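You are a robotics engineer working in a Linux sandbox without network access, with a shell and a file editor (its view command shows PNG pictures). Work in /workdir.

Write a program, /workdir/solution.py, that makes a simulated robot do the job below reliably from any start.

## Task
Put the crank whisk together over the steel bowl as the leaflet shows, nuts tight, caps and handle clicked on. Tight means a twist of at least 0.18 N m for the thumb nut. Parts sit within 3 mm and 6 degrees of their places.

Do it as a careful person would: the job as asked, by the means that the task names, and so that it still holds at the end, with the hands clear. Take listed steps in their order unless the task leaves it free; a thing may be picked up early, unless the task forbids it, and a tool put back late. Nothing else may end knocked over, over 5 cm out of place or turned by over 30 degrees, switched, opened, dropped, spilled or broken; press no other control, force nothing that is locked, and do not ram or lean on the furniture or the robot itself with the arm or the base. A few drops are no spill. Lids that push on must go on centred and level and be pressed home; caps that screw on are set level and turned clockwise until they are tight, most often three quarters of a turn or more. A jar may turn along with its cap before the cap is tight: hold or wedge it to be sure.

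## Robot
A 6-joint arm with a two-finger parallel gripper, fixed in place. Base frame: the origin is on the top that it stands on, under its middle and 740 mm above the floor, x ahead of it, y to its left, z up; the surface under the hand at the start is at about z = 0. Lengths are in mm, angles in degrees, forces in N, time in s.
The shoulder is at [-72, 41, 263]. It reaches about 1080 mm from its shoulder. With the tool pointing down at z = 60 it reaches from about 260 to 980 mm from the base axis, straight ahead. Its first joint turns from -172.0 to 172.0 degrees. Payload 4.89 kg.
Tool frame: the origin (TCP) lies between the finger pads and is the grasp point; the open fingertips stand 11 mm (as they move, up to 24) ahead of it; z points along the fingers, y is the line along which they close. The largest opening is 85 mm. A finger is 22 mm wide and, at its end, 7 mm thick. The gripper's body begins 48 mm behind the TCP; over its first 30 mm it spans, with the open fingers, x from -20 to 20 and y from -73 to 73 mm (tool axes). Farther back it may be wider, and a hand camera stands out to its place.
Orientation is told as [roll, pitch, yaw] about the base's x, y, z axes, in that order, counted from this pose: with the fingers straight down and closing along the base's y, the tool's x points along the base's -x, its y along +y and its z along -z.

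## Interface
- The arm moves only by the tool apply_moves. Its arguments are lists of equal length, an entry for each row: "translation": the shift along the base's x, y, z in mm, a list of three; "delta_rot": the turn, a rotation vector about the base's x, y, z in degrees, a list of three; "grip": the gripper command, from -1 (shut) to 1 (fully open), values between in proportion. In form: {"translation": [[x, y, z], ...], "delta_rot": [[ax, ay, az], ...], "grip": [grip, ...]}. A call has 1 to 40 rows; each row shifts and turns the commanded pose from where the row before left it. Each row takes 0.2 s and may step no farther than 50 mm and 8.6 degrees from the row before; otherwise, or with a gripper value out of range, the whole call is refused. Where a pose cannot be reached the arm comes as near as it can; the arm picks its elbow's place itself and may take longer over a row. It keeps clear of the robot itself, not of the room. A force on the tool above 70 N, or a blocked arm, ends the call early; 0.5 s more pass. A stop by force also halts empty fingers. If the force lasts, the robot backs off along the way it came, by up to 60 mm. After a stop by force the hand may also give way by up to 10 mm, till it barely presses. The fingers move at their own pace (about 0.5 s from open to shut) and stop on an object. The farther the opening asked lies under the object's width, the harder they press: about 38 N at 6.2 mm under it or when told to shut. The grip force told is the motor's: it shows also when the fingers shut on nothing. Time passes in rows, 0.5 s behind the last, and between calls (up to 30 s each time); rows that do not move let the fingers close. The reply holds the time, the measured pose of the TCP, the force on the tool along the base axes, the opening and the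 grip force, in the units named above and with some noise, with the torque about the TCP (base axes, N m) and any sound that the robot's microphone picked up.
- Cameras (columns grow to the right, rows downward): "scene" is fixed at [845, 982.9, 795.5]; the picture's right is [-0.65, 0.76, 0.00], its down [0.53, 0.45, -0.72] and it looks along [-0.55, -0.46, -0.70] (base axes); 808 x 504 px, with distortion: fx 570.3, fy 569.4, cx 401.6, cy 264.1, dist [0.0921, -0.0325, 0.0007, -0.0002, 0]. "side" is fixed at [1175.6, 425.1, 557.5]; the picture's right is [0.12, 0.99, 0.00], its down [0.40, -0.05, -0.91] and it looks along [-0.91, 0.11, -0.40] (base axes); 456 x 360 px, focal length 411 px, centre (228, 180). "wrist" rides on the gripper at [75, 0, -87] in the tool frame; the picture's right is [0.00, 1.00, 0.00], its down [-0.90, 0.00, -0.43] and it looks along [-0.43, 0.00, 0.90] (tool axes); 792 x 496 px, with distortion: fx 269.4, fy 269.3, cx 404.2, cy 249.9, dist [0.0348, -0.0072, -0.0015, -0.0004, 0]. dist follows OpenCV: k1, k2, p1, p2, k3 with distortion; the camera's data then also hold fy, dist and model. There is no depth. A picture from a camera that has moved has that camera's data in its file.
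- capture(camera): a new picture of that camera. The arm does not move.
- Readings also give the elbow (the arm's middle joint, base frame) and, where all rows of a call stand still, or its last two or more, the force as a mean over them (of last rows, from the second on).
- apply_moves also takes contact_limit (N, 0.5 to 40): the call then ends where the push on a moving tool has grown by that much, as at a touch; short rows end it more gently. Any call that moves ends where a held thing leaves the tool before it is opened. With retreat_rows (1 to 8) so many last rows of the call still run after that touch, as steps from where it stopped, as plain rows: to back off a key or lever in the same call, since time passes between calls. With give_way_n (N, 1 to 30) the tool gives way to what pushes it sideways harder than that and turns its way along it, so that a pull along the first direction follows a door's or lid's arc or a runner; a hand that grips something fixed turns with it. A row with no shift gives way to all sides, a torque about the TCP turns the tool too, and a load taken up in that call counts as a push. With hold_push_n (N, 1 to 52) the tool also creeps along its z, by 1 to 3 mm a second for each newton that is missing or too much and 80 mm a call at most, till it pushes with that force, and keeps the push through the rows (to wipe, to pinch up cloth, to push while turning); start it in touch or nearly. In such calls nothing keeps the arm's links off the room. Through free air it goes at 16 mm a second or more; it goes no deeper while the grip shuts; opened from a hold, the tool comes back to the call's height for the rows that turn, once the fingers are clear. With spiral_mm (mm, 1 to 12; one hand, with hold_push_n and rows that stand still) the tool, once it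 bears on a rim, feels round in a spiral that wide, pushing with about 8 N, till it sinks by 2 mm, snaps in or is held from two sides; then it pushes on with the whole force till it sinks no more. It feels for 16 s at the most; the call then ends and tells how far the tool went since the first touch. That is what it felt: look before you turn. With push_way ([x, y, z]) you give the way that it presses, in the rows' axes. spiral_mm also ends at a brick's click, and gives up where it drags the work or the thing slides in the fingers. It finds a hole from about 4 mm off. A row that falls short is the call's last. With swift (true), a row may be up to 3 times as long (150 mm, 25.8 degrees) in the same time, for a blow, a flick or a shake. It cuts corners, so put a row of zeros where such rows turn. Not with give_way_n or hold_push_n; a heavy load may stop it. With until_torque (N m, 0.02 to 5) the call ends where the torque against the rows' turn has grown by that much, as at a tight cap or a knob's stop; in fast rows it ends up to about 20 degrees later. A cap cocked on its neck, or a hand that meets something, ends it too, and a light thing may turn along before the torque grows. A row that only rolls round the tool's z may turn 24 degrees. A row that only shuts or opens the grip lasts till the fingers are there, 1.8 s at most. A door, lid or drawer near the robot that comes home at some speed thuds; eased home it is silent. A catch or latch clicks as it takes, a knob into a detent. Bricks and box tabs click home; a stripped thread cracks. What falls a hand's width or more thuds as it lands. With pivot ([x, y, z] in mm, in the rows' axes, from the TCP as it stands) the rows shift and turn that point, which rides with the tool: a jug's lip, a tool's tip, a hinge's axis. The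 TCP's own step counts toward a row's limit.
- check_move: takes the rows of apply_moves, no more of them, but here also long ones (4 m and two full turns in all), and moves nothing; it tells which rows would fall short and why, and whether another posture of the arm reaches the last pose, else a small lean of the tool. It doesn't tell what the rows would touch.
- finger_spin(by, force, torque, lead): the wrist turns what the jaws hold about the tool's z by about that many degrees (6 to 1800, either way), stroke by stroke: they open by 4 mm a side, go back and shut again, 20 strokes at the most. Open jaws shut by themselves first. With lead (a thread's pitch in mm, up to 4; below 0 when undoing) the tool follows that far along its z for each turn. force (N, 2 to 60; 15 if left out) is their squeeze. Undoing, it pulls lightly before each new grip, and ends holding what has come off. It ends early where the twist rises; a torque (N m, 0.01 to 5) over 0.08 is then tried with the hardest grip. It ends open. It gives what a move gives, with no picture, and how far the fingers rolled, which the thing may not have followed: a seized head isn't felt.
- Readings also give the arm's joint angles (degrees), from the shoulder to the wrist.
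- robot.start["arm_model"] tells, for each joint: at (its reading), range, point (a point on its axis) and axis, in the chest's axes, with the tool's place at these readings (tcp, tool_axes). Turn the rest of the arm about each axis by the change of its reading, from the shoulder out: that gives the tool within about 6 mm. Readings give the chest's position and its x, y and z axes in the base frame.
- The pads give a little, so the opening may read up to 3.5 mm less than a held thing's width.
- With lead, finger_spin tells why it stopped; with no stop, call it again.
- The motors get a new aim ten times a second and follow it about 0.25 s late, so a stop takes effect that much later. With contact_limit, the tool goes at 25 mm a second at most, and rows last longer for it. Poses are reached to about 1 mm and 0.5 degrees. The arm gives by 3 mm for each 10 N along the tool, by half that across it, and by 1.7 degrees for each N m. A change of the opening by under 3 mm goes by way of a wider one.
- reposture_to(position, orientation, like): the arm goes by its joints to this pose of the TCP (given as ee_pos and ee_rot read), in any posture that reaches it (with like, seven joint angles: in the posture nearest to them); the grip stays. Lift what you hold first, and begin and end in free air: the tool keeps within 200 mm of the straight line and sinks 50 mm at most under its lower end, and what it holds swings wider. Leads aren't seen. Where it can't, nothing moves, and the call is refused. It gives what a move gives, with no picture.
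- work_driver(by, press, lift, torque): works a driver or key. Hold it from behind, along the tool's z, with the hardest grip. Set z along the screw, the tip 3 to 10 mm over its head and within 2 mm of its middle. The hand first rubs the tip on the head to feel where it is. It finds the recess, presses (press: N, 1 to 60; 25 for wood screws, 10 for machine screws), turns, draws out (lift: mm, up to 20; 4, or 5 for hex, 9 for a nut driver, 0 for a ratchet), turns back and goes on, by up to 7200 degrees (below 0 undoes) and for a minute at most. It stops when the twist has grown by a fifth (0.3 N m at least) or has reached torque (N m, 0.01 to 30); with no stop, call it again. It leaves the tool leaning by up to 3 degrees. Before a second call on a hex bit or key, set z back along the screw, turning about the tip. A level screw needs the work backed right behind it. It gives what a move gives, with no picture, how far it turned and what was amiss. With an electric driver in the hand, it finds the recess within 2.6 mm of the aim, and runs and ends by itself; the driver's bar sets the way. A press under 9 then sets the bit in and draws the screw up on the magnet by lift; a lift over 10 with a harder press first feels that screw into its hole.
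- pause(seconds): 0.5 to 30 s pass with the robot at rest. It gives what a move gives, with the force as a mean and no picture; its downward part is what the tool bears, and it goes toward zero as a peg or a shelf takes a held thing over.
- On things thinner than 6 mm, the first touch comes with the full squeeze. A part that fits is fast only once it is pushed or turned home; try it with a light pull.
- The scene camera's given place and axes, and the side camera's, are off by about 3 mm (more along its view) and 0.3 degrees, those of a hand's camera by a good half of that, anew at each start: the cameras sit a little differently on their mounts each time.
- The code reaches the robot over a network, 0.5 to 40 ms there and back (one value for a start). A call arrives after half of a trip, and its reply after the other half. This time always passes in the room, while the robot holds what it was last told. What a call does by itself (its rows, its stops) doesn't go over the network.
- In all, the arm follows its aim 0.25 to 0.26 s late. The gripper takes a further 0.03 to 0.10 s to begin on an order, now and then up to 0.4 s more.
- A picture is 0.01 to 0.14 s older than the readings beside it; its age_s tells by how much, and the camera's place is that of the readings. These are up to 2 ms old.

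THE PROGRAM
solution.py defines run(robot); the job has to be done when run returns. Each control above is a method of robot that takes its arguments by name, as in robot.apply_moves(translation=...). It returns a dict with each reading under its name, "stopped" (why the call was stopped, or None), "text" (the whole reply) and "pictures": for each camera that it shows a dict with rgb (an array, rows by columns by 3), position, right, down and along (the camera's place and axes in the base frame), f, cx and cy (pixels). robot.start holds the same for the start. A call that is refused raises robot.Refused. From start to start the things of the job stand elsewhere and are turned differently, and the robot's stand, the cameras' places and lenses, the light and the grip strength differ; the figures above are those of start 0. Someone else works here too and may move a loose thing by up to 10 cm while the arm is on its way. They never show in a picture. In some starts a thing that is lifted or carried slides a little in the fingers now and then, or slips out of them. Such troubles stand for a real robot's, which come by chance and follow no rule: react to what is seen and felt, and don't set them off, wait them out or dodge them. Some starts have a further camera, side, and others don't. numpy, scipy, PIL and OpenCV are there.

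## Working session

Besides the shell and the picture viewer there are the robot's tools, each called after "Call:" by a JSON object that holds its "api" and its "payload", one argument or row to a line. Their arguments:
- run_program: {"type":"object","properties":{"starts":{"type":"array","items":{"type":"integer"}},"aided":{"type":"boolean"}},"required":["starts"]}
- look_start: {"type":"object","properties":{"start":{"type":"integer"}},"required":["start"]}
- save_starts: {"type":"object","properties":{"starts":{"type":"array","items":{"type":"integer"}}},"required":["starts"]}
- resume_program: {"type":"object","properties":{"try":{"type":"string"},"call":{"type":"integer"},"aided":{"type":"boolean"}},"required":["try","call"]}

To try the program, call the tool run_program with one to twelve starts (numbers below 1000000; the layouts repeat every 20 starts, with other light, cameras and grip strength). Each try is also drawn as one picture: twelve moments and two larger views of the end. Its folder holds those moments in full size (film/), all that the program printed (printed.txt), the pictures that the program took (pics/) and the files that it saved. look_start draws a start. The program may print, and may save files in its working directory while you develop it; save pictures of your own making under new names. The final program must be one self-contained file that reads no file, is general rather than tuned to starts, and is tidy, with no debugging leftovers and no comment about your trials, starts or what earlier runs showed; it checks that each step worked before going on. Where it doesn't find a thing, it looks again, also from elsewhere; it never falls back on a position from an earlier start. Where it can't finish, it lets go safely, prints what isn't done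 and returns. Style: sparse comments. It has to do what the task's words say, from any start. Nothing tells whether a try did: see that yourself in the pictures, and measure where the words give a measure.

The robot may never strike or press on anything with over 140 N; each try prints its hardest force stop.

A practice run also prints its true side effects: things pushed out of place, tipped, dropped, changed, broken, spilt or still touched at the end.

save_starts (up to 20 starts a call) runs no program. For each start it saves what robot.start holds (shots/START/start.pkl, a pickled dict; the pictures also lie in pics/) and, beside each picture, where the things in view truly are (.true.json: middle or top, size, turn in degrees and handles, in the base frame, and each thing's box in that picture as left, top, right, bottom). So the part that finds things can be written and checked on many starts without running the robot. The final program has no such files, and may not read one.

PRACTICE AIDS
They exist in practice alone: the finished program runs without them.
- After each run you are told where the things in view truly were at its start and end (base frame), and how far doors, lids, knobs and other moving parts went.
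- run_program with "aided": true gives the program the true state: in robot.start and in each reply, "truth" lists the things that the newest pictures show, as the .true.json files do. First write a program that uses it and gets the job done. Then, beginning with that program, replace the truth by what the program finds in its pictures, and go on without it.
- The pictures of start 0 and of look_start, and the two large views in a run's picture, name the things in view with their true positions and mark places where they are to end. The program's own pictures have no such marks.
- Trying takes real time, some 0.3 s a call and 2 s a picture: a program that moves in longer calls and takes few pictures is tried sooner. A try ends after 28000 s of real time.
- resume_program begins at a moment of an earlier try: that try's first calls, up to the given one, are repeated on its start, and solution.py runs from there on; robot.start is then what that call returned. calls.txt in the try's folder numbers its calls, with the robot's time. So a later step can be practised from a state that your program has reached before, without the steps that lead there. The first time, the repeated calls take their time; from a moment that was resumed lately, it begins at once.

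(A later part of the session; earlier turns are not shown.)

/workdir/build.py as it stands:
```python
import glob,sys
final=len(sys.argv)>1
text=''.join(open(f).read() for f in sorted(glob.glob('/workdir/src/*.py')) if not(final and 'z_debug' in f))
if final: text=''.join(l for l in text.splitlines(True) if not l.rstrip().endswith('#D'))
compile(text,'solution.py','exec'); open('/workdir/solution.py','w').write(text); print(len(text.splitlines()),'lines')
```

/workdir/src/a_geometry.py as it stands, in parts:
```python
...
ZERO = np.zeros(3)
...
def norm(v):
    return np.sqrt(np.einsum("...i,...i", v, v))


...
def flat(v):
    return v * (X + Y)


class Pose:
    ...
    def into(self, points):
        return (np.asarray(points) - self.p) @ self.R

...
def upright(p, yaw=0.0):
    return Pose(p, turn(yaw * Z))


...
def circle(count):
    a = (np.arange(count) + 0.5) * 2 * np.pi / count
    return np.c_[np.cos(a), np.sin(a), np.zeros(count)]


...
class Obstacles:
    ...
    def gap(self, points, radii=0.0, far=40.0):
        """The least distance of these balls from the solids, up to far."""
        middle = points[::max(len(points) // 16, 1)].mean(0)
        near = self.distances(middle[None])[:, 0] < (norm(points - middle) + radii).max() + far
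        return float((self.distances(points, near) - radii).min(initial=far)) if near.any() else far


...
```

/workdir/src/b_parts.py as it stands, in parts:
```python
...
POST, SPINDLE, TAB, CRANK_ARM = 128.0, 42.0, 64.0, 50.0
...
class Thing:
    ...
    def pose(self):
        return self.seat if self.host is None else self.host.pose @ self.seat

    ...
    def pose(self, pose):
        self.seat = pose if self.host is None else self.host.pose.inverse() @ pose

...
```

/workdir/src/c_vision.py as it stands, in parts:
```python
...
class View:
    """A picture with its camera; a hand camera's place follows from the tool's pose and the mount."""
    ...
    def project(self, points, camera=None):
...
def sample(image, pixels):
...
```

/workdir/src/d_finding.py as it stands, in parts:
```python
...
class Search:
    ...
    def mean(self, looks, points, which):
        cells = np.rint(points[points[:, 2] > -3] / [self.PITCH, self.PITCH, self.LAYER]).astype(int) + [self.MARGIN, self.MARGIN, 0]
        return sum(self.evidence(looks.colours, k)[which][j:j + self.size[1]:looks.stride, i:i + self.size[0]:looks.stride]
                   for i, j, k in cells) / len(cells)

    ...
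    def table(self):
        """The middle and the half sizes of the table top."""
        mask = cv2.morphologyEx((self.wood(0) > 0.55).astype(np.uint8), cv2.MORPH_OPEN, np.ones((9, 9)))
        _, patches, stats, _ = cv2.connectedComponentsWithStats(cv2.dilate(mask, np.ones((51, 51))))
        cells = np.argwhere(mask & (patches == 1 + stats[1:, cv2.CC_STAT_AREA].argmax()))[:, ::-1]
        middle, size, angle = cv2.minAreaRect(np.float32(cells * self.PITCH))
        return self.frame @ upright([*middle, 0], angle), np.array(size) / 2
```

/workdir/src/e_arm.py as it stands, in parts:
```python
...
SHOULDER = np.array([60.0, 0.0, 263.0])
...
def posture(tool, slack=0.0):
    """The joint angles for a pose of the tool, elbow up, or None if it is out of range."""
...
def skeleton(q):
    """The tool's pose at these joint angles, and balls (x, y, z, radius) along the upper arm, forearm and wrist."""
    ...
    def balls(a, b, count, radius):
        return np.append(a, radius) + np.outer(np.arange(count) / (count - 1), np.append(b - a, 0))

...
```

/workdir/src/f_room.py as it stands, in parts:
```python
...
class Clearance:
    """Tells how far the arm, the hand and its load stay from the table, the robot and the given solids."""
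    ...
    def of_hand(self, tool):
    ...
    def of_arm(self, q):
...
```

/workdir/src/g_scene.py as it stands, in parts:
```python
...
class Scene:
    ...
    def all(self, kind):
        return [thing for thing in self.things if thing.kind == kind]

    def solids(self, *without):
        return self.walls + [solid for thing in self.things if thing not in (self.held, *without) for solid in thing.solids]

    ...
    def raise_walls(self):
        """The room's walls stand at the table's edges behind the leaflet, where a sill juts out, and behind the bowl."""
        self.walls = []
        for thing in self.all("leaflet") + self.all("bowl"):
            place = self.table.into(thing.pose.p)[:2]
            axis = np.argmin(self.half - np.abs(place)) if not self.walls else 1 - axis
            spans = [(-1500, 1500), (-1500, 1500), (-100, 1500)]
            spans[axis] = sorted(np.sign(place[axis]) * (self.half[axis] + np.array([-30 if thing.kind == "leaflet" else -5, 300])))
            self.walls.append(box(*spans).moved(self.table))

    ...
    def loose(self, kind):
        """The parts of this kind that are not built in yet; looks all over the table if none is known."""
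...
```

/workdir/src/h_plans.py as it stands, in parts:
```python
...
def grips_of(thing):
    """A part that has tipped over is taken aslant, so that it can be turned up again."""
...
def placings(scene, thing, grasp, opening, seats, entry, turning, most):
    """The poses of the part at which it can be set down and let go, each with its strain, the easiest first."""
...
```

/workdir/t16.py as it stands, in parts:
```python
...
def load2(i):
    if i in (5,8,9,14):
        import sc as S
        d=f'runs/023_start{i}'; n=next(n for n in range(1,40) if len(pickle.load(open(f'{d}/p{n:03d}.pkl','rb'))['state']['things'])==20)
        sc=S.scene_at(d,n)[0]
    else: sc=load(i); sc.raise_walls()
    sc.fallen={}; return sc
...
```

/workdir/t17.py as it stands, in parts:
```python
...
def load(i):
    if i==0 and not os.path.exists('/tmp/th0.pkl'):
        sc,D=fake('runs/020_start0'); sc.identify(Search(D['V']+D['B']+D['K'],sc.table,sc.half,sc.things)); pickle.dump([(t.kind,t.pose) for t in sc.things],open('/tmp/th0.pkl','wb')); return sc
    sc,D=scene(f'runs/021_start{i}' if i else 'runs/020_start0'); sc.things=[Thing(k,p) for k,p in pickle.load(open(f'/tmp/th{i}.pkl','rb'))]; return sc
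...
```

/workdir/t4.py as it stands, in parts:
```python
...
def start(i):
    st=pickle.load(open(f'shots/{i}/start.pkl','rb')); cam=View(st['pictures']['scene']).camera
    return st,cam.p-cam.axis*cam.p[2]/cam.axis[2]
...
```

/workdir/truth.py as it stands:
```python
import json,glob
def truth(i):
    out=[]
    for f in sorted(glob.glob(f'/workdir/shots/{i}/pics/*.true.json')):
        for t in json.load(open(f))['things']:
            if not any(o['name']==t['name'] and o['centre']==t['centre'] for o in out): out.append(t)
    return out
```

```bash
cd /workdir && cat t16.py t24.py dev.py lg.sh ev.py
```

```text
from t17 import *
import time
class FA:
    def __init__(s,tool): s.tool=s.pose=s.aim=tool; s.width=s.opening=85; s.held=None; s.n=0
    def reaches(s,p): return True
    def grip(s,o): s.opening=o
    def follow(s,p,st,**k): s.path=[s.aim]+p; s.st=np.array(st); s.tool=s.pose=s.aim=p[-1]
def load2(i):
    if i in (5,8,9,14):
        import sc as S
        d=f'runs/023_start{i}'; n=next(n for n in range(1,40) if len(pickle.load(open(f'{d}/p{n:03d}.pkl','rb'))['state']['things'])==20)
        sc=S.scene_at(d,n)[0]
    else: sc=load(i); sc.raise_walls()
    sc.fallen={}; return sc
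def walk(sc,routes=True):
    stand=sc.all('stand')[0]; out=[]; J=Job.__new__(Job); J.scene=sc; J.barred=[]; arm=sc.arm=FA(tool_pose(flat(stand.pose.p)+400*Z,bearing(stand.pose.p-SHOULDER))); paths=[]
    def go(goal,tag,op=None):
        t0=time.process_time(); ok=sc.travel(goal,op); dt=time.process_time()-t0
        if not ok: out.append(f'NOWAY-{tag}({dt:.0f}s)'); arm.aim=arm.tool=arm.pose=goal
        else:
            paths.append((tag,arm.held,arm.path))
            if arm.st.min()<12 or dt>3: out.append(f'[{tag} g{arm.st.min()/1.8:.0f} {dt:.0f}s]')
    def do(pl,seats,entry,turning=0):
        t=pl.thing; t.pose=t.pose@pl.spin; tool=t.pose@pl.grip.tool
        if routes: go(tool.shifted(pl.back),'to-'+t.kind[:3],pl.grip.opening)
        arm.tool=arm.pose=arm.aim=tool; t.hand_over(arm); arm.held=t; arm.width=pl.grip.width; arm.tool=arm.pose=arm.aim=tool.shifted(pl.lift[-1])
        pose=placings(sc,t,pl.grip.tool,pl.grip.width+10,seats,entry,turning,8)[0][1]
        if routes: go(pose.shifted((entry+POISE)*Z)@t.seat.inverse(),'with-'+t.kind[:3])
        t.host=None; t.seat=pose; arm.held=None; arm.opening=arm.width=pl.grip.opening; tool=pose@pl.grip.tool
        arm.tool=arm.pose=arm.aim=tool.shifted(easiest_way_in(Clearance(sc.solids(t),arm.opening),tool,t)[1])
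    def text(pl): return f'{angle_between(pl.grip.tool.axis,-Z):.0f}w{pl.grip.width:.0f}/{pl.cost:.0f}'+('*' if len(pl.lift)>1 else '')
    def step(kind,host,seat):
        goal=host.pose@seat; moved=[]
        for a in range(5):
            t0=time.process_time(); pl,build=J.next_move(sc.loose(kind),goal,moved); dt=time.process_time()-t0
            if not pl: out.append(kind+':NONE!!!'); t=sc.loose(kind)[0]; break
            t=pl.thing
            if pl.cost>5 or not build or dt>8: out.append(f"{'' if build else 'MOVE-'}{t.kind[:3]}:{text(pl)}({dt:.0f}s)")
            if build: do(pl,[goal],JOINTS[kind].entry,TURNING.get(kind,0)); break
            do(pl,free_spots(sc,t,righted(t.kind,t.pose.tilt)),0); moved.append(t)
        t.host=host; t.seat=seat; return t
    step("ring", stand, Pose(18 * Z)); step("bowl", stand, Pose(18 * Z))
    for side in (-1, 1): step("spacer", stand, Pose([side * POST, 0, 93]))
    bridge = step("bridge", stand, upright(133 * Z, 0 if stand.pose.into(SHOULDER)[1] < 0 else 180))
    for side in (-1, 1): step("nut", stand, Pose([side * POST, 0, 145]))
    whisks = [step("whisk", bridge, Pose([side * SPINDLE, 0, 12])) for side in (-1, 1)]
    for whisk in whisks: step("gear", whisk, Pose(4 * Z))
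    for whisk in whisks: step("cap", whisk, Pose(22 * Z))
    step("funnel", bridge, Pose([0, TAB, -16])); crank = step("crank", bridge, Pose(16 * Z))
    step("handle", crank, Pose([CRANK_ARM, 0, 45])); step("blue cap", bridge, Pose(61 * Z))
    walk.paths=paths
    return ' '.join(out)
if __name__=='__main__':
  for i in map(int,sys.argv[1:]):
    sc=load2(i); t0=time.process_time()
    print(i,walk(sc),round(time.process_time()-t0),flush=True)
from sc import *
import time
sc,v=scene_at('runs/023_start14',58); stand=sc.all('stand')[0]; nut=[t for t in sc.all('nut') if t.host is None][0]
goal=stand.pose@Pose([POST,0,145]); 
g=[g for g in grips_of('nut') if g.cost<1][0]
print([(round(angle_between(g.tool.axis,-Z)),g.cost,g.tool.axis[2]) for g in grips_of('nut')[:4]])
print(placings(sc,nut,g.tool,38,[goal],13,90,2))
C=Clearance(sc.solids(nut),38)
for s,pose in ranked(C,[goal@s for s in symmetries('nut')],g.tool,3)[:4]:
    tool=pose@g.tool
    print(s,posture(tool).round(),C.strain([tool.shifted(r*Z) for r in (53,16,8)]),C.strain([pose @ upright(ZERO, angle) @ g.tool for angle in np.linspace(-90,90, 7)]),easiest_way_in(C,tool))
    print([ (C.of_hand(pose @ upright(ZERO, angle) @ g.tool), posture(pose @ upright(ZERO, angle) @ g.tool)[5]) for angle in np.linspace(-90,90, 7)])
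for h in (0,6,20,39,53,60,65):
    T=tool.shifted(h*Z); q=posture(T); tl,upper,fore,wrist=skeleton(q); balls=np.vstack([upper[2:],fore,wrist])
    print(h,q.round(),C.of_hand(T),C.of_arm(q),C.POST.gap(balls[3:,:3],balls[3:,3]),C.obstacles.gap(balls[:,:3],balls[:,3]))
print([ (w.pose.p.round(),w.half) for w in sc.walls], sc.table.p, sc.half, sc.table.yaw)
import glob,pickle,sys,os
for _f in sorted(glob.glob('/workdir/src/*.py')): exec(compile(open(_f).read(),_f,'exec'))
np.set_printoptions(precision=2,suppress=True,linewidth=170)
def nominal():
    s,c=np.sin(np.radians(25.46)),np.cos(np.radians(25.46))
    return Pose([75,0,-87],np.c_[[0,1,0],[-c,0,-s],[-s,0,c]])
def loadview(n,mount):
    p=pickle.load(open(n if n.endswith('.pkl') else n+'.pkl','rb'))
    return View(p,Pose(p['ee_pos'],Rotation.from_euler('xyz',p['ee_rot'],degrees=True).as_matrix()@DOWN),p.get('grip') or 85,mount)
def overlay(view,items,scale=3,pad=25,solids=(),creases=False,size=None):
    tr=[Trace(view,sh,pose,solids,3,creases) for sh,pose in items]
    px=np.vstack([t.pixel for t in tr])
    if not len(px): px=view.project(items[0][1].p)[None]
    H,W=view.rgb.shape[:2]
    lo=np.clip(px.min(0)-pad,0,[W-9,H-9]).astype(int); hi=np.clip(px.max(0)+pad,lo+8,[W,H]).astype(int)
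    if size: scale=min(size/(hi-lo).max(),8)
    im=cv2.resize(view.rgb[lo[1]:hi[1],lo[0]:hi[0],::-1].copy(),None,fx=scale,fy=scale,interpolation=cv2.INTER_CUBIC)
    for q in px: cv2.circle(im,tuple(np.rint(((q-lo+.5)*scale-.5)*8).astype(int).tolist()),8,(255,0,255),-1,cv2.LINE_AA,3)
    return im
def sheet(ims,cols,name='/workdir/v/a.png'):
    H=max(i.shape[0] for i in ims);W=max(i.shape[1] for i in ims)
    out=np.zeros((H*-(-len(ims)//cols),W*cols,3),np.uint8)
    for k,i in enumerate(ims): out[k//cols*H:k//cols*H+i.shape[0],k%cols*W:k%cols*W+i.shape[1]]=i
    cv2.imwrite(name,out)
def mount1():
    return Pose([74.05,0.19,-87.74],turn([0.03,-0.03,-0.15])@nominal().R)
def pview(view,o,u,v,w,h,s,st=10):
    o,u,v=map(lambda a:np.asarray(a,float),(o,u,v))
    A,B=np.meshgrid((np.arange(int(w*s))+.5)/s-w/2,h/2-(np.arange(int(h*s))+.5)/s)
    uv=view.project(o+A[...,None]*u+B[...,None]*v).astype(np.float32)
    im=cv2.remap(view.rgb,uv[...,0],uv[...,1],cv2.INTER_CUBIC)[...,::-1].copy()
    import geo
    return geo.grid(im,w,h,s,st)
def tri(views,uvs):
    A=np.zeros((3,3)); b=np.zeros(3)
    for v,uv in zip(views,uvs):
        d=v.rays(np.array([uv],float))[0]; M=np.eye(3)-np.outer(d,d); A+=M; b+=M@v.camera.p
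    return np.linalg.solve(A,b)
from truth import truth as _truth
KIND={'whisk stand':'stand','bowl ring':'ring','footed steel bowl':'bowl','gear bridge':'bridge','spacer':'spacer','wire whisk':'whisk','small gear':'gear','crank gear':'crank','sugar funnel':'funnel','thumb nut':'nut','spindle cap':'cap','axle cap':'blue cap','crank knob':'handle'}
def truth_poses(T):
    out=[]
    for t in T:
        k=KIND.get(t['name'],t['name']); c=np.array(t['centre'],float); P=upright([c[0],c[1],t['foot_top_z'][0]],t['yaw'])
        if k=='bridge': P=P.shifted(-27.5*P.R[:,1])
        if k=='crank': P=P.shifted(-14.5*P.R[:,0])
        if k=='whisk': P=upright(c)
        out.append((k,P))
    return out
def loadsv(d):
    D=pickle.load(open(d+'/sv.pkl','rb'))
    for k in 'VBK':
        out=[]
        for x in D[k]: v=View.__new__(View); v.__dict__.update(x); out.append(v)
        D[k]=out
    return D
#!/bin/bash
# lg.sh START [from-regex] [lines]
d=$(ls -d runs/*_start$1 | tail -1); [[ $1 == *_* ]] && d=runs/$1
grep -v "candidate\|   seen" $d/log.txt | sed 's/stopped in row [0-9]*: //; s/it sank and bears again, or is held from two sides/SANK/' | cut -c1-130 | awk -v r="${2:-.}" '$0~r{f=1} f' | head -${3:-60} | tr '\n' '|' | sed 's/| */|/g; s/|==/\n==/g; s/-0\.0\b/0/g; s/\b0\.0\b/0/g; s/\.00\b//g'; echo
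import sys,re,glob
def rows(d):
    out={}
    for l in open(d+'/replies.txt'):
        n=int(l.split()[0]); g=lambda k:(re.search(k+r': (\[[^\]]*\]|[-\d.]+)',l) or [0,''])[1]
        extra=[p.strip()[:70] for p in l.split('|') if p.strip().startswith(('stopped','heard'))]
        out[n]=f"{n} t{g('time_s')} {g('ee_pos')} f{g(' force')} w{g('grip_width')} {' '.join(extra)}".replace(', ',' ')
    return out
if __name__=='__main__':
    if sys.argv[2]=='lost':
        for d in sorted(glob.glob(f'runs/{sys.argv[1]}_*')):
            R=rows(d)
            for n,l in R.items():
                if 'left the tool' in l or 'thud' in l: print(d[5:],'\n   ',R[n-1],'\n   ',l)
    else:
        R=rows(sorted(glob.glob(f'runs/{sys.argv[1]}' if '_' in sys.argv[1] else f'runs/*_start{sys.argv[1]}'))[-1])
        for n in range(int(sys.argv[2]),int(sys.argv[3])+1): print(R[n])
```

```bash
cd /workdir && cat > t28.py <<'EOF'
from t16 import *
sc=load2(10); stand=sc.all('stand')[0]
print('stand',stand.pose.p,stand.pose.yaw,'table',sc.table.p,sc.half,sc.table.yaw)
print([(w.pose.p.round(),w.half) for w in sc.walls])
def put(kind,host,seat):
    t=sc.loose(kind)[0]; t.host=host; t.seat=seat; return t
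put('ring',stand,Pose(18*Z)); put('bowl',stand,Pose(18*Z))
for s in (-1,1): put('spacer',stand,Pose([s*POST,0,93]))
br=put('bridge',stand,upright(133*Z,0 if stand.pose.into(SHOULDER)[1] < 0 else 180))
nut=sc.loose('nut')[0]
g=[g for g in grips_of(nut) if g.cost<1][0]
for side in (-1,1):
    goal=stand.pose@Pose([side*POST,0,145]); print('side',side,goal.p,norm(flat(goal.p-SHOULDER)))
    print(len(placings(sc,nut,g.tool,38,[goal],13,90,2)))
    C=Clearance(sc.solids(nut),38)
    for a in range(0,360,30):
        tool=goal@upright(ZERO,a)@g.tool; q=posture(tool,60)
        if q is None: print(a,None); continue
        tl,upper,fore,wrist=skeleton(q); balls=np.vstack([upper[2:],fore,wrist])
        print(a,q.round(),round(C.of_hand(tool),1),round(C.of_arm(q),1),round(C.POST.gap(balls[3:,:3],balls[3:,3]),1),round(C.obstacles.gap(balls[:,:3],balls[:,3]),1))
for n in sc.all('nut'): print(n.pose.p,norm(flat(n.pose.p-SHOULDER)))
EOF
python3 t28.py
```

```text
stand [362.04 123.73   0.  ] -179.52450711582972 table [386.41 171.55   0.  ] [432. 678.] 90.0
[(array([386., 739., 700.]), array([ 165., 1500.,  800.])), (array([-439.,  172.,  700.]), array([1500. ,  152.5,  800. ]))]
side -1 [490.04 124.79 145.  ] 447.77897888823884
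2
0 [ -1.   6. 128. 134.  90. 178.] 4.4 32.0 40.0 40.0
30 [ -1.   6. 128. 134.  90. 148.] 4.4 32.0 40.0 40.0
60 [ -1.   6. 128. 134.  90. 118.] 4.4 32.0 40.0 40.0
90 [ -1.   6. 128. 134.  90.  88.] 4.4 32.0 40.0 40.0
120 [ -1.   6. 128. 134.  90.  58.] 4.4 32.0 40.0 40.0
150 [ -1.   6. 128. 134.  90.  28.] 4.4 32.0 40.0 40.0
180 [ -1.   6. 128. 134.  90.  -2.] 4.4 32.0 40.0 40.0
210 [ -1.   6. 128. 134.  90. -32.] 4.4 32.0 40.0 40.0
240 [ -1.   6. 128. 134.  90. -62.] 4.4 32.0 40.0 40.0
270 [ -1.   6. 128. 134.  90. -92.] 4.4 32.0 40.0 40.0
300 [  -1.    6.  128.  134.   90. -122.] 4.4 32.0 40.0 40.0
330 [  -1.    6.  128.  134.   90. -152.] 4.4 32.0 40.0 40.0
side 1 [234.05 122.67 145.  ] 212.93156646881638
0
0 [ -4. -44. 157. 113.  90. 176.] 4.4 0.1 40.0 2.5
30 [ -4. -44. 157. 113.  90. 146.] 4.4 0.1 40.0 2.5
60 [ -4. -44. 157. 113.  90. 116.] 4.4 0.1 40.0 2.5
90 [ -4. -44. 157. 113.  90.  86.] 4.4 0.1 40.0 2.5
120 [ -4. -44. 157. 113.  90.  56.] 4.4 0.1 40.0 2.5
150 [ -4. -44. 157. 113.  90.  26.] 4.4 0.1 40.0 2.5
180 [ -4. -44. 157. 113.  90.  -4.] 4.4 0.1 40.0 2.5
210 [ -4. -44. 157. 113.  90. -34.] 4.4 0.1 40.0 2.5
240 [ -4. -44. 157. 113.  90. -64.] 4.4 0.1 40.0 2.5
270 [ -4. -44. 157. 113.  90. -94.] 4.4 0.1 40.0 2.5
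300 [  -4.  -44.  157.  113.   90. -124.] 4.4 0.1 40.0 2.5
330 [  -4.  -44.  157.  113.   90. -154.] 4.4 0.1 40.0 2.5
[534.16 -26.06   0.  ] 474.88013057132787
[470.91 -86.57   0.  ] 419.92935119208795
```

```bash
cd /workdir && ls shots/10 shots/10/pics runs/021_start10 runs/021_start10/* | head -60
```

```text
runs/021_start10/calls.txt
runs/021_start10/film.png
runs/021_start10/printed.txt
runs/021_start10/solution.py
runs/021_start10/sv.pkl

runs/021_start10:
calls.txt
film
film.png
pics
printed.txt
solution.py
sv.pkl

runs/021_start10/film:
00_0s.png
01_6s.png
02_17s.png
03_25s.png
04_40s.png
05_47s.png
06_58s.png
07_65s.png
08_80s.png
09_89s.png
10_103s.png
11_103s.png

runs/021_start10/pics:
000_scene.json
000_scene.png
000_side.json
000_side.png
000_wrist.json
000_wrist.png
005_wrist.json
005_wrist.png
008_wrist.json
008_wrist.png
012_wrist.json
012_wrist.png
015_wrist.json
015_wrist.png
016_side.json
016_side.png
017_scene.json
017_scene.png
022_wrist.json
022_wrist.png
026_wrist.json
026_wrist.png
029_wrist.json
029_wrist.png
034_wrist.json
034_wrist.png
038_wrist.json
038_wrist.png
042_wrist.json
042_wrist.png
```

```bash
cd /workdir && python3 -c "
import cv2,numpy as np
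a=cv2.imread('runs/021_start10/pics/000_scene.png'); b=cv2.imread('runs/021_start10/pics/000_side.png'); c=cv2.imread('runs/021_start10/film/03_25s.png')
print(a.shape,b.shape,c.shape)
H=max(a.shape[0],c.shape[0]); 
def pad(i): return cv2.copyMakeBorder(i,0,H-i.shape[0],0,0,0)
cv2.imwrite('v/a.png',np.hstack([pad(a),pad(c)]))
"
```

```text
(504, 808, 3) (360, 456, 3) (400, 640, 3)
```

View /workdir/v/a.png

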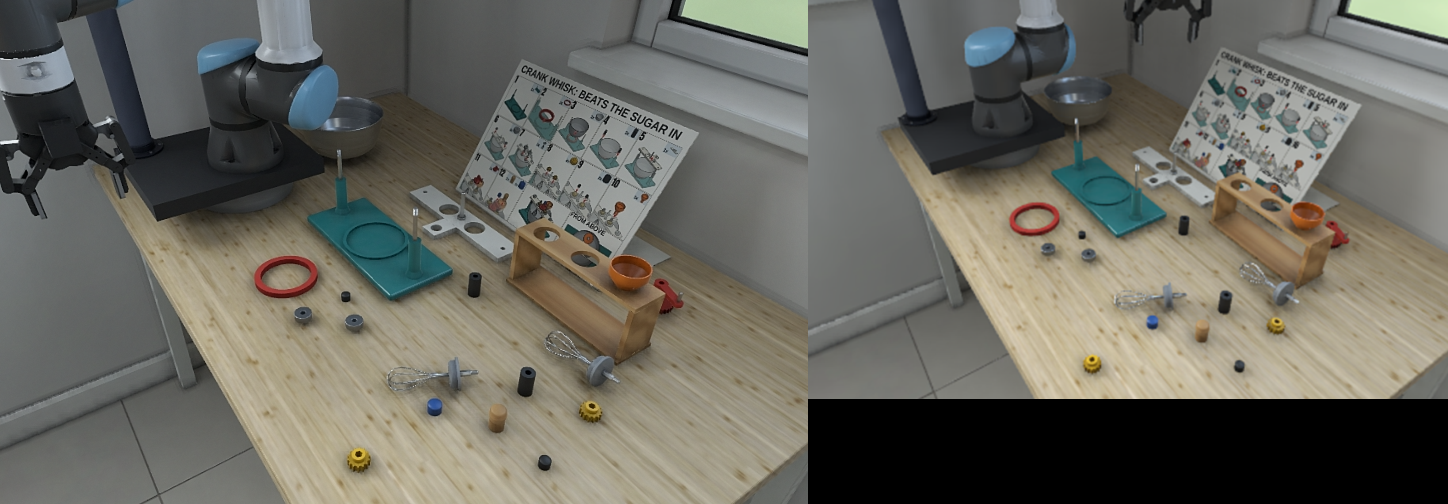

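```bash
cd /workdir && cat > t29.py <<'EOF'
from dev import *
import json
from PIL import Image
def lv(p):
    j=json.load(open(p+'.json')); j['rgb']=np.array(Image.open(p+'.png').convert('RGB')); return j
j=lv('runs/021_start10/pics/000_scene'); print({k:v for k,v in j.items() if k!='rgb'})
v=View(j)
im=v.rgb[:,:,::-1].copy(); S=2
im=cv2.resize(im,None,fx=S,fy=S,interpolation=cv2.INTER_CUBIC)
im=np.clip(im.astype(float)*1.5,0,255).astype(np.uint8)
def ln(a,b,c):
    P=v.project(np.linspace(a,b,30))
    for q in P: cv2.circle(im,tuple(np.rint(((q+.5)*S-.5)).astype(int).tolist()),1,c,-1)
for x,c in ((-292,(255,0,255)),(-312,(0,255,255)),(-332,(0,255,0))):
    ln([x,-700,-740],[x,100,-740],c); ln([x,610,0],[x,610,300],c); ln([x,-260,0],[x,610,0],c)
cv2.imwrite('v/a.png',im[:1008,:1000])
EOF
python3 t29.py
```

```text
{'position': [1203.5, -388.4, 699.4], 'right': [0.5597, 0.8287, 0.0], 'down': [0.4969, -0.3356, -0.8003], 'along': [-0.6632, 0.4479, -0.5996], 'f': 615.6, 'cx': 401.6, 'cy': 264.1, 'fy': 614.6, 'dist': [0.0921, -0.0325, 0.0007, -0.0002, 0], 'model': 'radial', 'age_s': 0.088}
```

View /workdir/v/a.png

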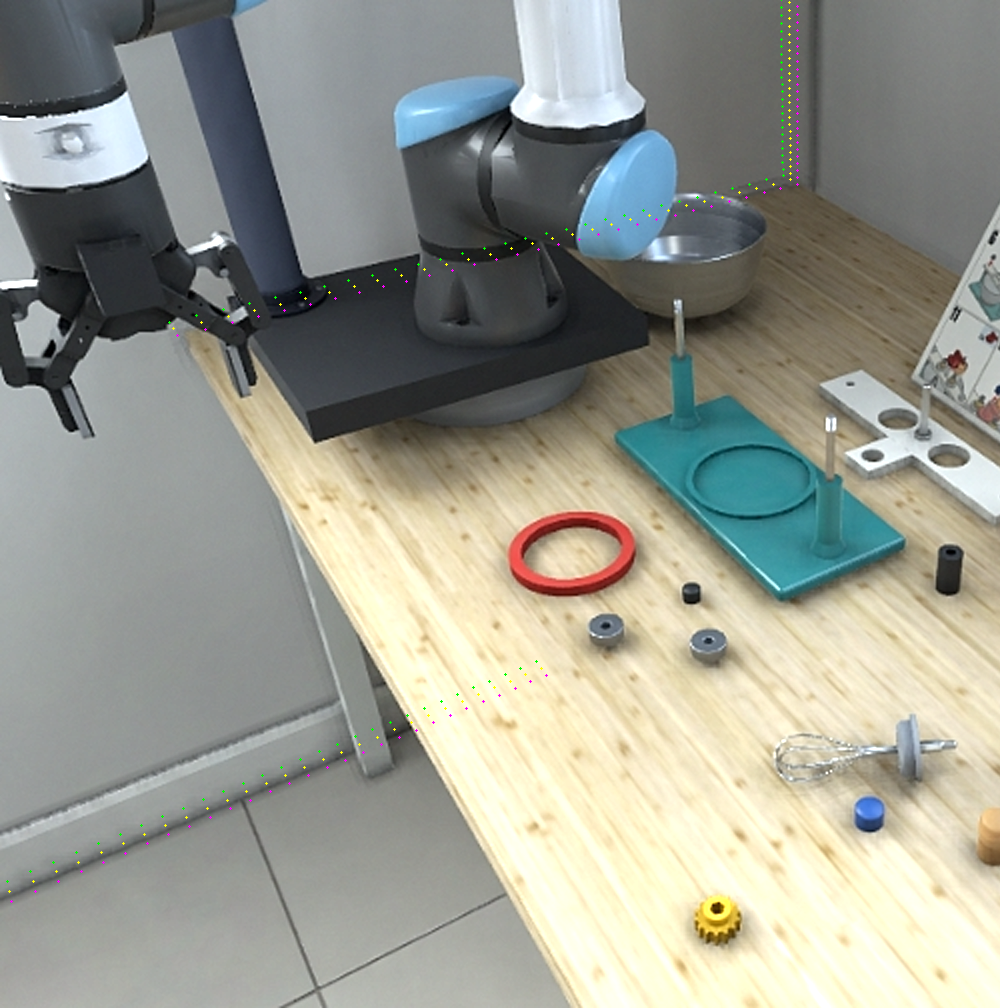

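```bash
cd /workdir && cat > t29.py <<'EOF'
from dev import *
import json
from PIL import Image
def lv(p):
    j=json.load(open(p+'.json')); j['rgb']=np.array(Image.open(p+'.png').convert('RGB')); return j
v=View(lv('runs/021_start10/pics/000_scene'))
for y in (-600,-500,-400):
    xs=np.arange(-420,-270,5.)
    P=np.array([[[x,y+d,-740] for x in xs] for d in range(-30,31,5)])
    print(y,sample(v.rgb.astype(np.float32),v.project(P)).mean((0,2)).round().astype(int).tolist())
print(xs)
xs=np.arange(-330,-260,4.)
for y in (480,520,560):
    P=np.array([[[x,y+d,0] for x in xs] for d in range(-15,16,5)])
    s=sample(v.rgb.astype(np.float32),v.project(P)).mean(0); print(y,(s[:,0]-s[:,2]).round().astype(int).tolist())
print(xs)
import pickle
S=pickle.load(open('shots/0/start.pkl','rb')); print(S['arm_model'])
EOF
python3 t29.py
```

```text
-600 [129, 127, 125, 125, 123, 108, 106, 106, 106, 105, 105, 104, 104, 104, 104, 102, 101, 98, 96, 94, 90, 81, 73, 62, 65, 79, 86, 93, 97, 99]
-500 [126, 127, 125, 126, 125, 110, 107, 107, 106, 106, 106, 105, 105, 105, 105, 104, 102, 100, 98, 96, 91, 83, 75, 65, 63, 77, 84, 90, 95, 96]
-400 [115, 124, 122, 123, 123, 109, 104, 105, 104, 104, 104, 103, 102, 102, 102, 101, 100, 98, 95, 92, 88, 80, 73, 64, 61, 72, 78, 84, 88, 90]
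[-420. -415. -410. -405. -400. -395. -390. -385. -380. -375. -370. -365. -360. -355. -350. -345. -340. -335. -330. -325. -320. -315. -310. -305. -300. -295. -290. -285.
 -280. -275.]
480 [-6, -7, -8, -8, -9, -9, -10, -10, -10, -10, -10, -10, -10, -10, -10, -10, -10, -9]
520 [2, 2, 2, 2, 2, 3, 3, 3, 4, 5, 7, 10, 11, 12, 12, 12, 13, 13]
560 [3, 3, 3, 3, 3, 2, 3, 4, 5, 7, 10, 13, 14, 16, 16, 17, 17, 17]
[-330. -326. -322. -318. -314. -310. -306. -302. -298. -294. -290. -286. -282. -278. -274. -270. -266. -262.]
{'at': [72.86, 19.74, 0.0, 92.96, 112.69, 90.0, 72.86], 'range': [[-170.0, 170.0], [-95.0, 112.0], [0.0, 0.0], [2.0, 164.0], [-66.0, 273.0], [-170.0, 170.0], [-175.0, 175.0]], 'point': [[60.0, 0.0, 0.0], [-71.9, 40.7, 0.0], [-71.9, 40.7, 0.0], [95.6, 139.2, 400.1], [202.2, 484.8, 248.8], [80.9, 522.2, 248.8], [110.3, 617.8, 148.8]], 'axis': [[0.0, 0.0, 1.0], [-0.9556, 0.2948, 0.0], [0.0, 0.0, 0.0], [-0.9556, 0.2948, 0.0], [0.9556, -0.2948, 0.0], [-0.2948, -0.9556, 0.0], [0.0, 0.0, -1.0]], 'slides': [False, False, False, False, False, False, False], 'tcp': [110.3, 617.8, 6.8], 'tool_axes': [[-1.0, 0.0, 0.0], [0.0, 1.0, 0.0], [0.0, 0.0, -1.0]]}
```

```bash
cd /workdir && cat >> t29.py <<'EOF'
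print()
for y in (-600,-500,-400):
    xs=np.arange(-460,-385,3.)
    P=np.array([[[x,y+d,-740] for x in xs] for d in range(-30,31,5)])
    print(y,sample(v.rgb.astype(np.float32),v.project(P)).mean((0,2)).round().astype(int).tolist())
print(xs)
EOF
python3 t29.py | tail -5
```

```text
-600 [102, 102, 102, 100, 97, 93, 91, 89, 83, 77, 81, 92, 108, 126, 131, 127, 125, 125, 125, 125, 123, 113, 106, 106, 106]
-500 [100, 100, 101, 99, 96, 92, 90, 88, 82, 76, 77, 86, 101, 121, 130, 127, 125, 125, 126, 126, 125, 116, 108, 107, 108]
-400 [98, 97, 97, 96, 93, 90, 88, 86, 81, 76, 75, 80, 91, 109, 122, 124, 122, 122, 122, 123, 123, 116, 107, 104, 105]
[-460. -457. -454. -451. -448. -445. -442. -439. -436. -433. -430. -427. -424. -421. -418. -415. -412. -409. -406. -403. -400. -397. -394. -391. -388.]
```

```bash
cd /workdir && sed -i 's/-30 if thing.kind == "leaflet" else -5, 300/-30 if thing.kind == "leaflet" else 20, 300/' src/g_scene.py && python3 t16.py 10 && python3 build.py && python3 -c "import solution" && rm -rf runs/01[0-7]_*
```

```text
10 [with-nut g4 1s] whi:75w9/7(1s) cra:22w22/5(1s) 55
2059 lines
```

Call:
{"api": "run_program", "payload": {
  "starts": [10,6],
  "aided": true
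}}

```text
start 10: the program ran to its end; ended at 1009 s after 485 calls; force stops 0; side effects: pressed on wallx+ with the arm or base; picture: runs/024_start10/film.png
truly, at the start (base frame, mm): whisk stand middle [362.0, 124.0, 79.0], turned 0.0 degrees; bowl ring middle [353.0, -62.0, 6.0], turned -117.0 degrees; footed steel bowl middle [-27.0, 273.0, 52.0], turned -71.0 degrees; gear bridge middle [383.0, 290.0, 37.0], turned 180.0 degrees; spacer middle [791.0, 114.0, 20.0], turned 121.0 degrees; wire whisk middle [804.0, 214.0, 22.0], turned -85.0 degrees; small gear middle [872.0, 161.0, 9.0], turned -65.0 degrees; spacer middle [576.0, 194.0, 20.0], turned -97.0 degrees; wire whisk middle [709.0, 7.0, 22.0], turned 150.0 degrees; small gear middle [761.0, -152.0, 9.0], turned 164.0 degrees; crank gear middle [780.0, 432.0, 32.0], turned -22.0 degrees; sugar funnel middle [785.0, 305.0, 116.0], turned 0.0 degrees; thumb nut middle [534.0, -26.0, 8.0], turned 153.0 degrees; spindle cap middle [464.0, -2.0, 7.0], turned -142.0 degrees; thumb nut middle [471.0, -87.0, 8.0], turned -96.0 degrees; spindle cap middle [897.0, 47.0, 7.0], turned 57.0 degrees
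truly, at the end (base frame, mm): whisk stand middle [362.0, 124.0, 79.0], turned 0.0 degrees; bowl ring middle [363.0, 124.0, 24.0], turned -78.0 degrees; footed steel bowl middle [363.0, 124.0, 70.0], turned -154.0 degrees; gear bridge middle [361.0, 151.0, 170.0], turned 0.0 degrees; spacer middle [490.0, 126.0, 113.0], turned 122.0 degrees; wire whisk middle [804.0, 214.0, 22.0], turned -85.0 degrees; small gear middle [872.0, 161.0, 9.0], turned -65.0 degrees; spacer middle [234.0, 123.0, 113.0], turned -37.0 degrees; wire whisk middle [709.0, 7.0, 22.0], turned 150.0 degrees; small gear middle [761.0, -152.0, 9.0], turned 164.0 degrees; crank gear middle [780.0, 432.0, 32.0], turned -22.0 degrees; sugar funnel middle [785.0, 305.0, 116.0], turned 0.0 degrees; thumb nut middle [490.0, 125.0, 153.0], turned 135.0 degrees; spindle cap middle [464.0, -2.0, 7.0], turned -142.0 degrees; thumb nut middle [522.0, -134.0, 8.0], turned -104.0 degrees; spindle cap middle [897.0, 47.0, 7.0], turned 57.0 degrees
Stopped, as the nut could not be built in: the arm stopped on its way (stopped in row 26: the arm was blocked (forearm on something outside); the commanded pose is now the measured one). Not built in: nut, whisk, whisk, gear, gear, cap, cap, funnel, crank, handle, blue cap.

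start 6: the program ran to its end; ended at 1316 s after 585 calls; force stops 0; side effects: none; picture: runs/024_start6/film.png
truly, at the start (base frame, mm): whisk stand middle [462.0, -146.0, 79.0], turned -39.0 degrees; bowl ring middle [205.0, -40.0, 6.0], turned -55.0 degrees; footed steel bowl middle [358.0, 185.0, 52.0], turned -47.0 degrees; gear bridge middle [570.0, 0.0, 37.0], turned -42.0 degrees; spacer middle [441.0, -447.0, 20.0], turned -13.0 degrees; wire whisk middle [623.0, -479.0, 22.0], turned -45.0 degrees; small gear middle [687.0, -333.0, 9.0], turned -29.0 degrees; spacer middle [869.0, -487.0, 20.0], turned -32.0 degrees; wire whisk middle [780.0, -172.0, 64.0], turned -43.0 degrees; small gear middle [759.0, -359.0, 9.0], turned -2.0 degrees; crank gear middle [646.0, -278.0, 32.0], turned -122.0 degrees; sugar funnel middle [874.0, -286.0, 116.0], turned -30.0 degrees; thumb nut middle [767.0, -609.0, 8.0], turned -154.0 degrees; spindle cap middle [511.0, -365.0, 7.0], turned -96.0 degrees; thumb nut middle [476.0, -406.0, 8.0], turned 123.0 degrees; spindle cap middle [768.0, -440.0, 7.0], turned -113.0 degrees
truly, at the end (base frame, mm): whisk stand middle [462.0, -146.0, 79.0], turned -39.0 degrees; bowl ring middle [462.0, -145.0, 24.0], turned -72.0 degrees; footed steel bowl middle [463.0, -145.0, 70.0], turned -92.0 degrees; gear bridge middle [479.0, -124.0, 169.0], turned -39.0 degrees; spacer middle [561.0, -226.0, 113.0], turned 73.0 degrees; wire whisk middle [429.0, -118.0, 111.0], turned 14.0 degrees; small gear middle [429.0, -118.0, 158.0], turned -33.0 degrees; spacer middle [363.0, -64.0, 113.0], turned 93.0 degrees; wire whisk middle [494.0, -172.0, 111.0], turned 159.0 degrees; small gear middle [494.0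, -172.0, 158.0], turned -94.0 degrees; crank gear middle [473.0, -155.0, 181.0], turned -39.0 degrees; sugar funnel middle [502.0, -96.0, 148.0], turned 36.0 degrees; thumb nut middle [363.0, -65.0, 153.0], turned -178.0 degrees; spindle cap middle [494.0, -172.0, 175.0], turned -91.0 degrees; thumb nut middle [561.0, -227.0, 153.0], turned -171.0 degrees; spindle cap middle [429.0, -118.0, 175.0], turned -108.0 degrees
```

```bash
cd /workdir; ./lg.sh 10 "== nut" 90; echo; grep -n "blocked" runs/024_start10/replies.txt | head -3 | cut -c1-700
```

```text
== nut 0 401 113.88|plan nut 0 0 28 46 2.29 ([0 0 70.0])|pic 46|confirm [534.6 -25.8 0] [0.4 -1.2 0] 0.82|width 28.30 28|pic 47|held [0.2 0 0] 0.70|pic 48|in hand 0.10 0.69|at [0.5 0 7.5] [-1.9 0.3 3.3]|at [0.5 0 7.5] [-1.3 -0.4 6.2]|spun 3.70 41.90|spun 7.20 41.90|! call 125 the twist at the wrist rose to the torque asked for|spun 8.50 41.90|pic 49|share 1
== nut 0 583 117.30|plan nut 0 0 28 46 4.64 ([0 0 70.0])|pic 50|confirm [471.2 -86.9 0] [0 -0.5 0] 0.78|width 28 28|pic 51|held [0.1 0 0] 0.74|way 0.38|short: would fall short: row 19 (row 19: the arm would meet the robot's body; short by 6.0 mm and 1.0 degrees; no clear posture|way 0.38|short: would fall short: row 13 (row 13: the arm would meet the robot's body; short by 8.0 mm and 1.0 degrees; no clear posture|way 0.38|! call 134 the arm was blocked (forearm on something outside)|TROUBLE the arm stopped on its way (the arm was blocked (forearm on something outside); the commanded pose is now the measured one
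== nut 1 605.70 121.18|pic 52|in hand -0.03 0.73|pic 53|confirm [524.6 -136.8 -4.0] [1.1 -0.7 0] 0.80|plan nut 0 0 28 46 4.59 ([0 0 70.0])|pic 54|confirm [524.7 -136.8 -4.0] [0.2 -0.1 0] 0.81|width 27.60 28|pic 55|held [-0.6 0 0] 0.72|way 0.24|short: would fall short: row 21 (row 21: the arm would meet the robot's body; short by 4.0 mm and 1.0 degrees; no clear posture|way 0.24|short: would fall short: row 15, 17, 21 (row 15: the arm would meet the robot's body; short by 27.0 mm and 1.0 degrees; no clea|way 0.25|! call 145 the arm was blocked (forearm on something outside)|TROUBLE the arm stopped on its way (the arm was blocked (forearm on something outside); the commanded pose is now the measured one
== nut 2 640.80 126.27|pic 56|in hand 1 0.69|pic 57|confirm [522.1 -134.9 -4.0] [-0.6 1.0 0] 0.77|plan nut 0 0 28 46 4.59 ([0 0 70.0])|pic 58|confirm [522.2 -135.3 -4.0] [0.1 -0.4 0] 0.79|width 27.70 28|pic 59|held [-0.7 0 0] 0.73|way 0.29|short: would fall short: row 21 (row 21: the arm would meet the robot's body; short by 5.0 mm and 1.0 degrees; no clear posture|way 0.29|short: would fall short: row 15, 17, 21 (row 15: the arm would meet the robot's body; short by 33.0 mm and 1.0 degrees; no clea|way 0.30|! call 158 the arm was blocked (forearm on something outside)|TROUBLE the arm stopped on its way (the arm was blocked (forearm on something outside); the commanded pose is now the measured one
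== nut 3 676.90 131.55|pic 60|in hand 0.24 0.79|pic 61|confirm [523.0 -134.2 -4.0] [-0.7 1.0 0] 0.80|plan nut 0 0 28 46 4.59 ([0 0 70.0])|pic 62|confirm [522.8 -134.6 -4.0] [-0.2 -0.4 0] 0.75|width 27.50 28|pic 63|held [-0.8 0 0] 0.73|way 0.24|short: would fall short: row 21 (row 21: the arm would meet the robot's body; short by 4.0 mm and 1.0 degrees; no clear posture|way 0.24|short: would fall short: row 15, 17, 21 (row 15: the arm would meet the robot's body; short by 33.0 mm and 1.0 degrees; no clea|way 0.25|! call 169 the arm was blocked (forearm on something outside)|TROUBLE the arm stopped on its way (the arm was blocked (forearm on something outside); the commanded pose is now the measured one
== nut 4 711.40 137.01|pic 64|in hand 0.31 0.72|pic 65|confirm [523.8 -134.6 -4.0] [-0.9 0.6 0] 0.78|

134:134 time_s: 605.7 | ee_pos: [267.5, 114.8, 208.7] | ee_rot: [0.0, 0.1, 16.0] | force: [0.1, 0.2, -1.7] | ft_torque: [0.02, 0.01, -0.04] | grip_width: 28.0 | gripper_force: 38.9 | joint angles: [-5.4, -39.4, 0.0, 150.4, 110.9, 90.0, -21.4] | elbow: [-206.8, 31.0, 589.0] | joints allow a turn about the tool's z of: [190.0, -150.0] | the forearm leant on something, up to 118 N | chest position: [0.1, 0.0, 263.1] | chest axes: [[1.0, 0.0, 0.0], [0.0, 1.0, 0.0], [0.0, 0.0, 1.0]] | hardest press of base, trunk or arm so far: 113 N | stops so far: 1 | stopped in row 22: the arm was blocked (forearm on something outside); the commanded pose is now the measured one
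145:145 time_s: 640.8 | ee_pos: [266.4, 115.2, 208.1] | ee_rot: [-0.4, 0.0, 16.4] | force: [-0.1, 0.0, -1.1] | ft_torque: [0.01, -0.02, -0.02] | grip_width: 27.6 | gripper_force: 38.3 | joint angles: [-4.9, -39.4, 0.0, 150.6, 111.3, 90.4, -21.3] | elbow: [-210.4, 29.8, 592.5] | joints allow a turn about the tool's z of: [190.0, -150.0] | the forearm leant on something, up to 91 N | chest position: [0.1, 0.0, 263.1] | chest axes: [[1.0, 0.0, 0.0], [0.0, 1.0, 0.0], [0.0, 0.0, 1.0]] | hardest press of base, trunk or arm so far: 113 N | stops so far: 2 | stopped in row 25: the arm was blocked (forearm on something outside); the commanded pose is now the measured one
158:158 time_s: 676.9 | ee_pos: [270.0, 113.3, 209.0] | ee_rot: [0.0, -0.3, 16.2] | force: [-0.9, -0.8, -0.9] | ft_torque: [0.01, -0.01, 0.01] | grip_width: 27.7 | gripper_force: 39.0 | joint angles: [-6.0, -39.4, 0.0, 150.5, 111.3, 89.8, -22.2] | elbow: [-208.8, 34.6, 590.4] | joints allow a turn about the tool's z of: [190.0, -150.0] | the forearm leant on something, up to 91 N | chest position: [0.1, 0.0, 263.1] | chest axes: [[1.0, 0.0, 0.0], [0.0, 1.0, 0.0], [0.0, 0.0, 1.0]] | hardest press of base, trunk or arm so far: 113 N | stops so far: 3 | stopped in row 25: the arm was blocked (forearm on something outside); the commanded pose is now the measured one
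```

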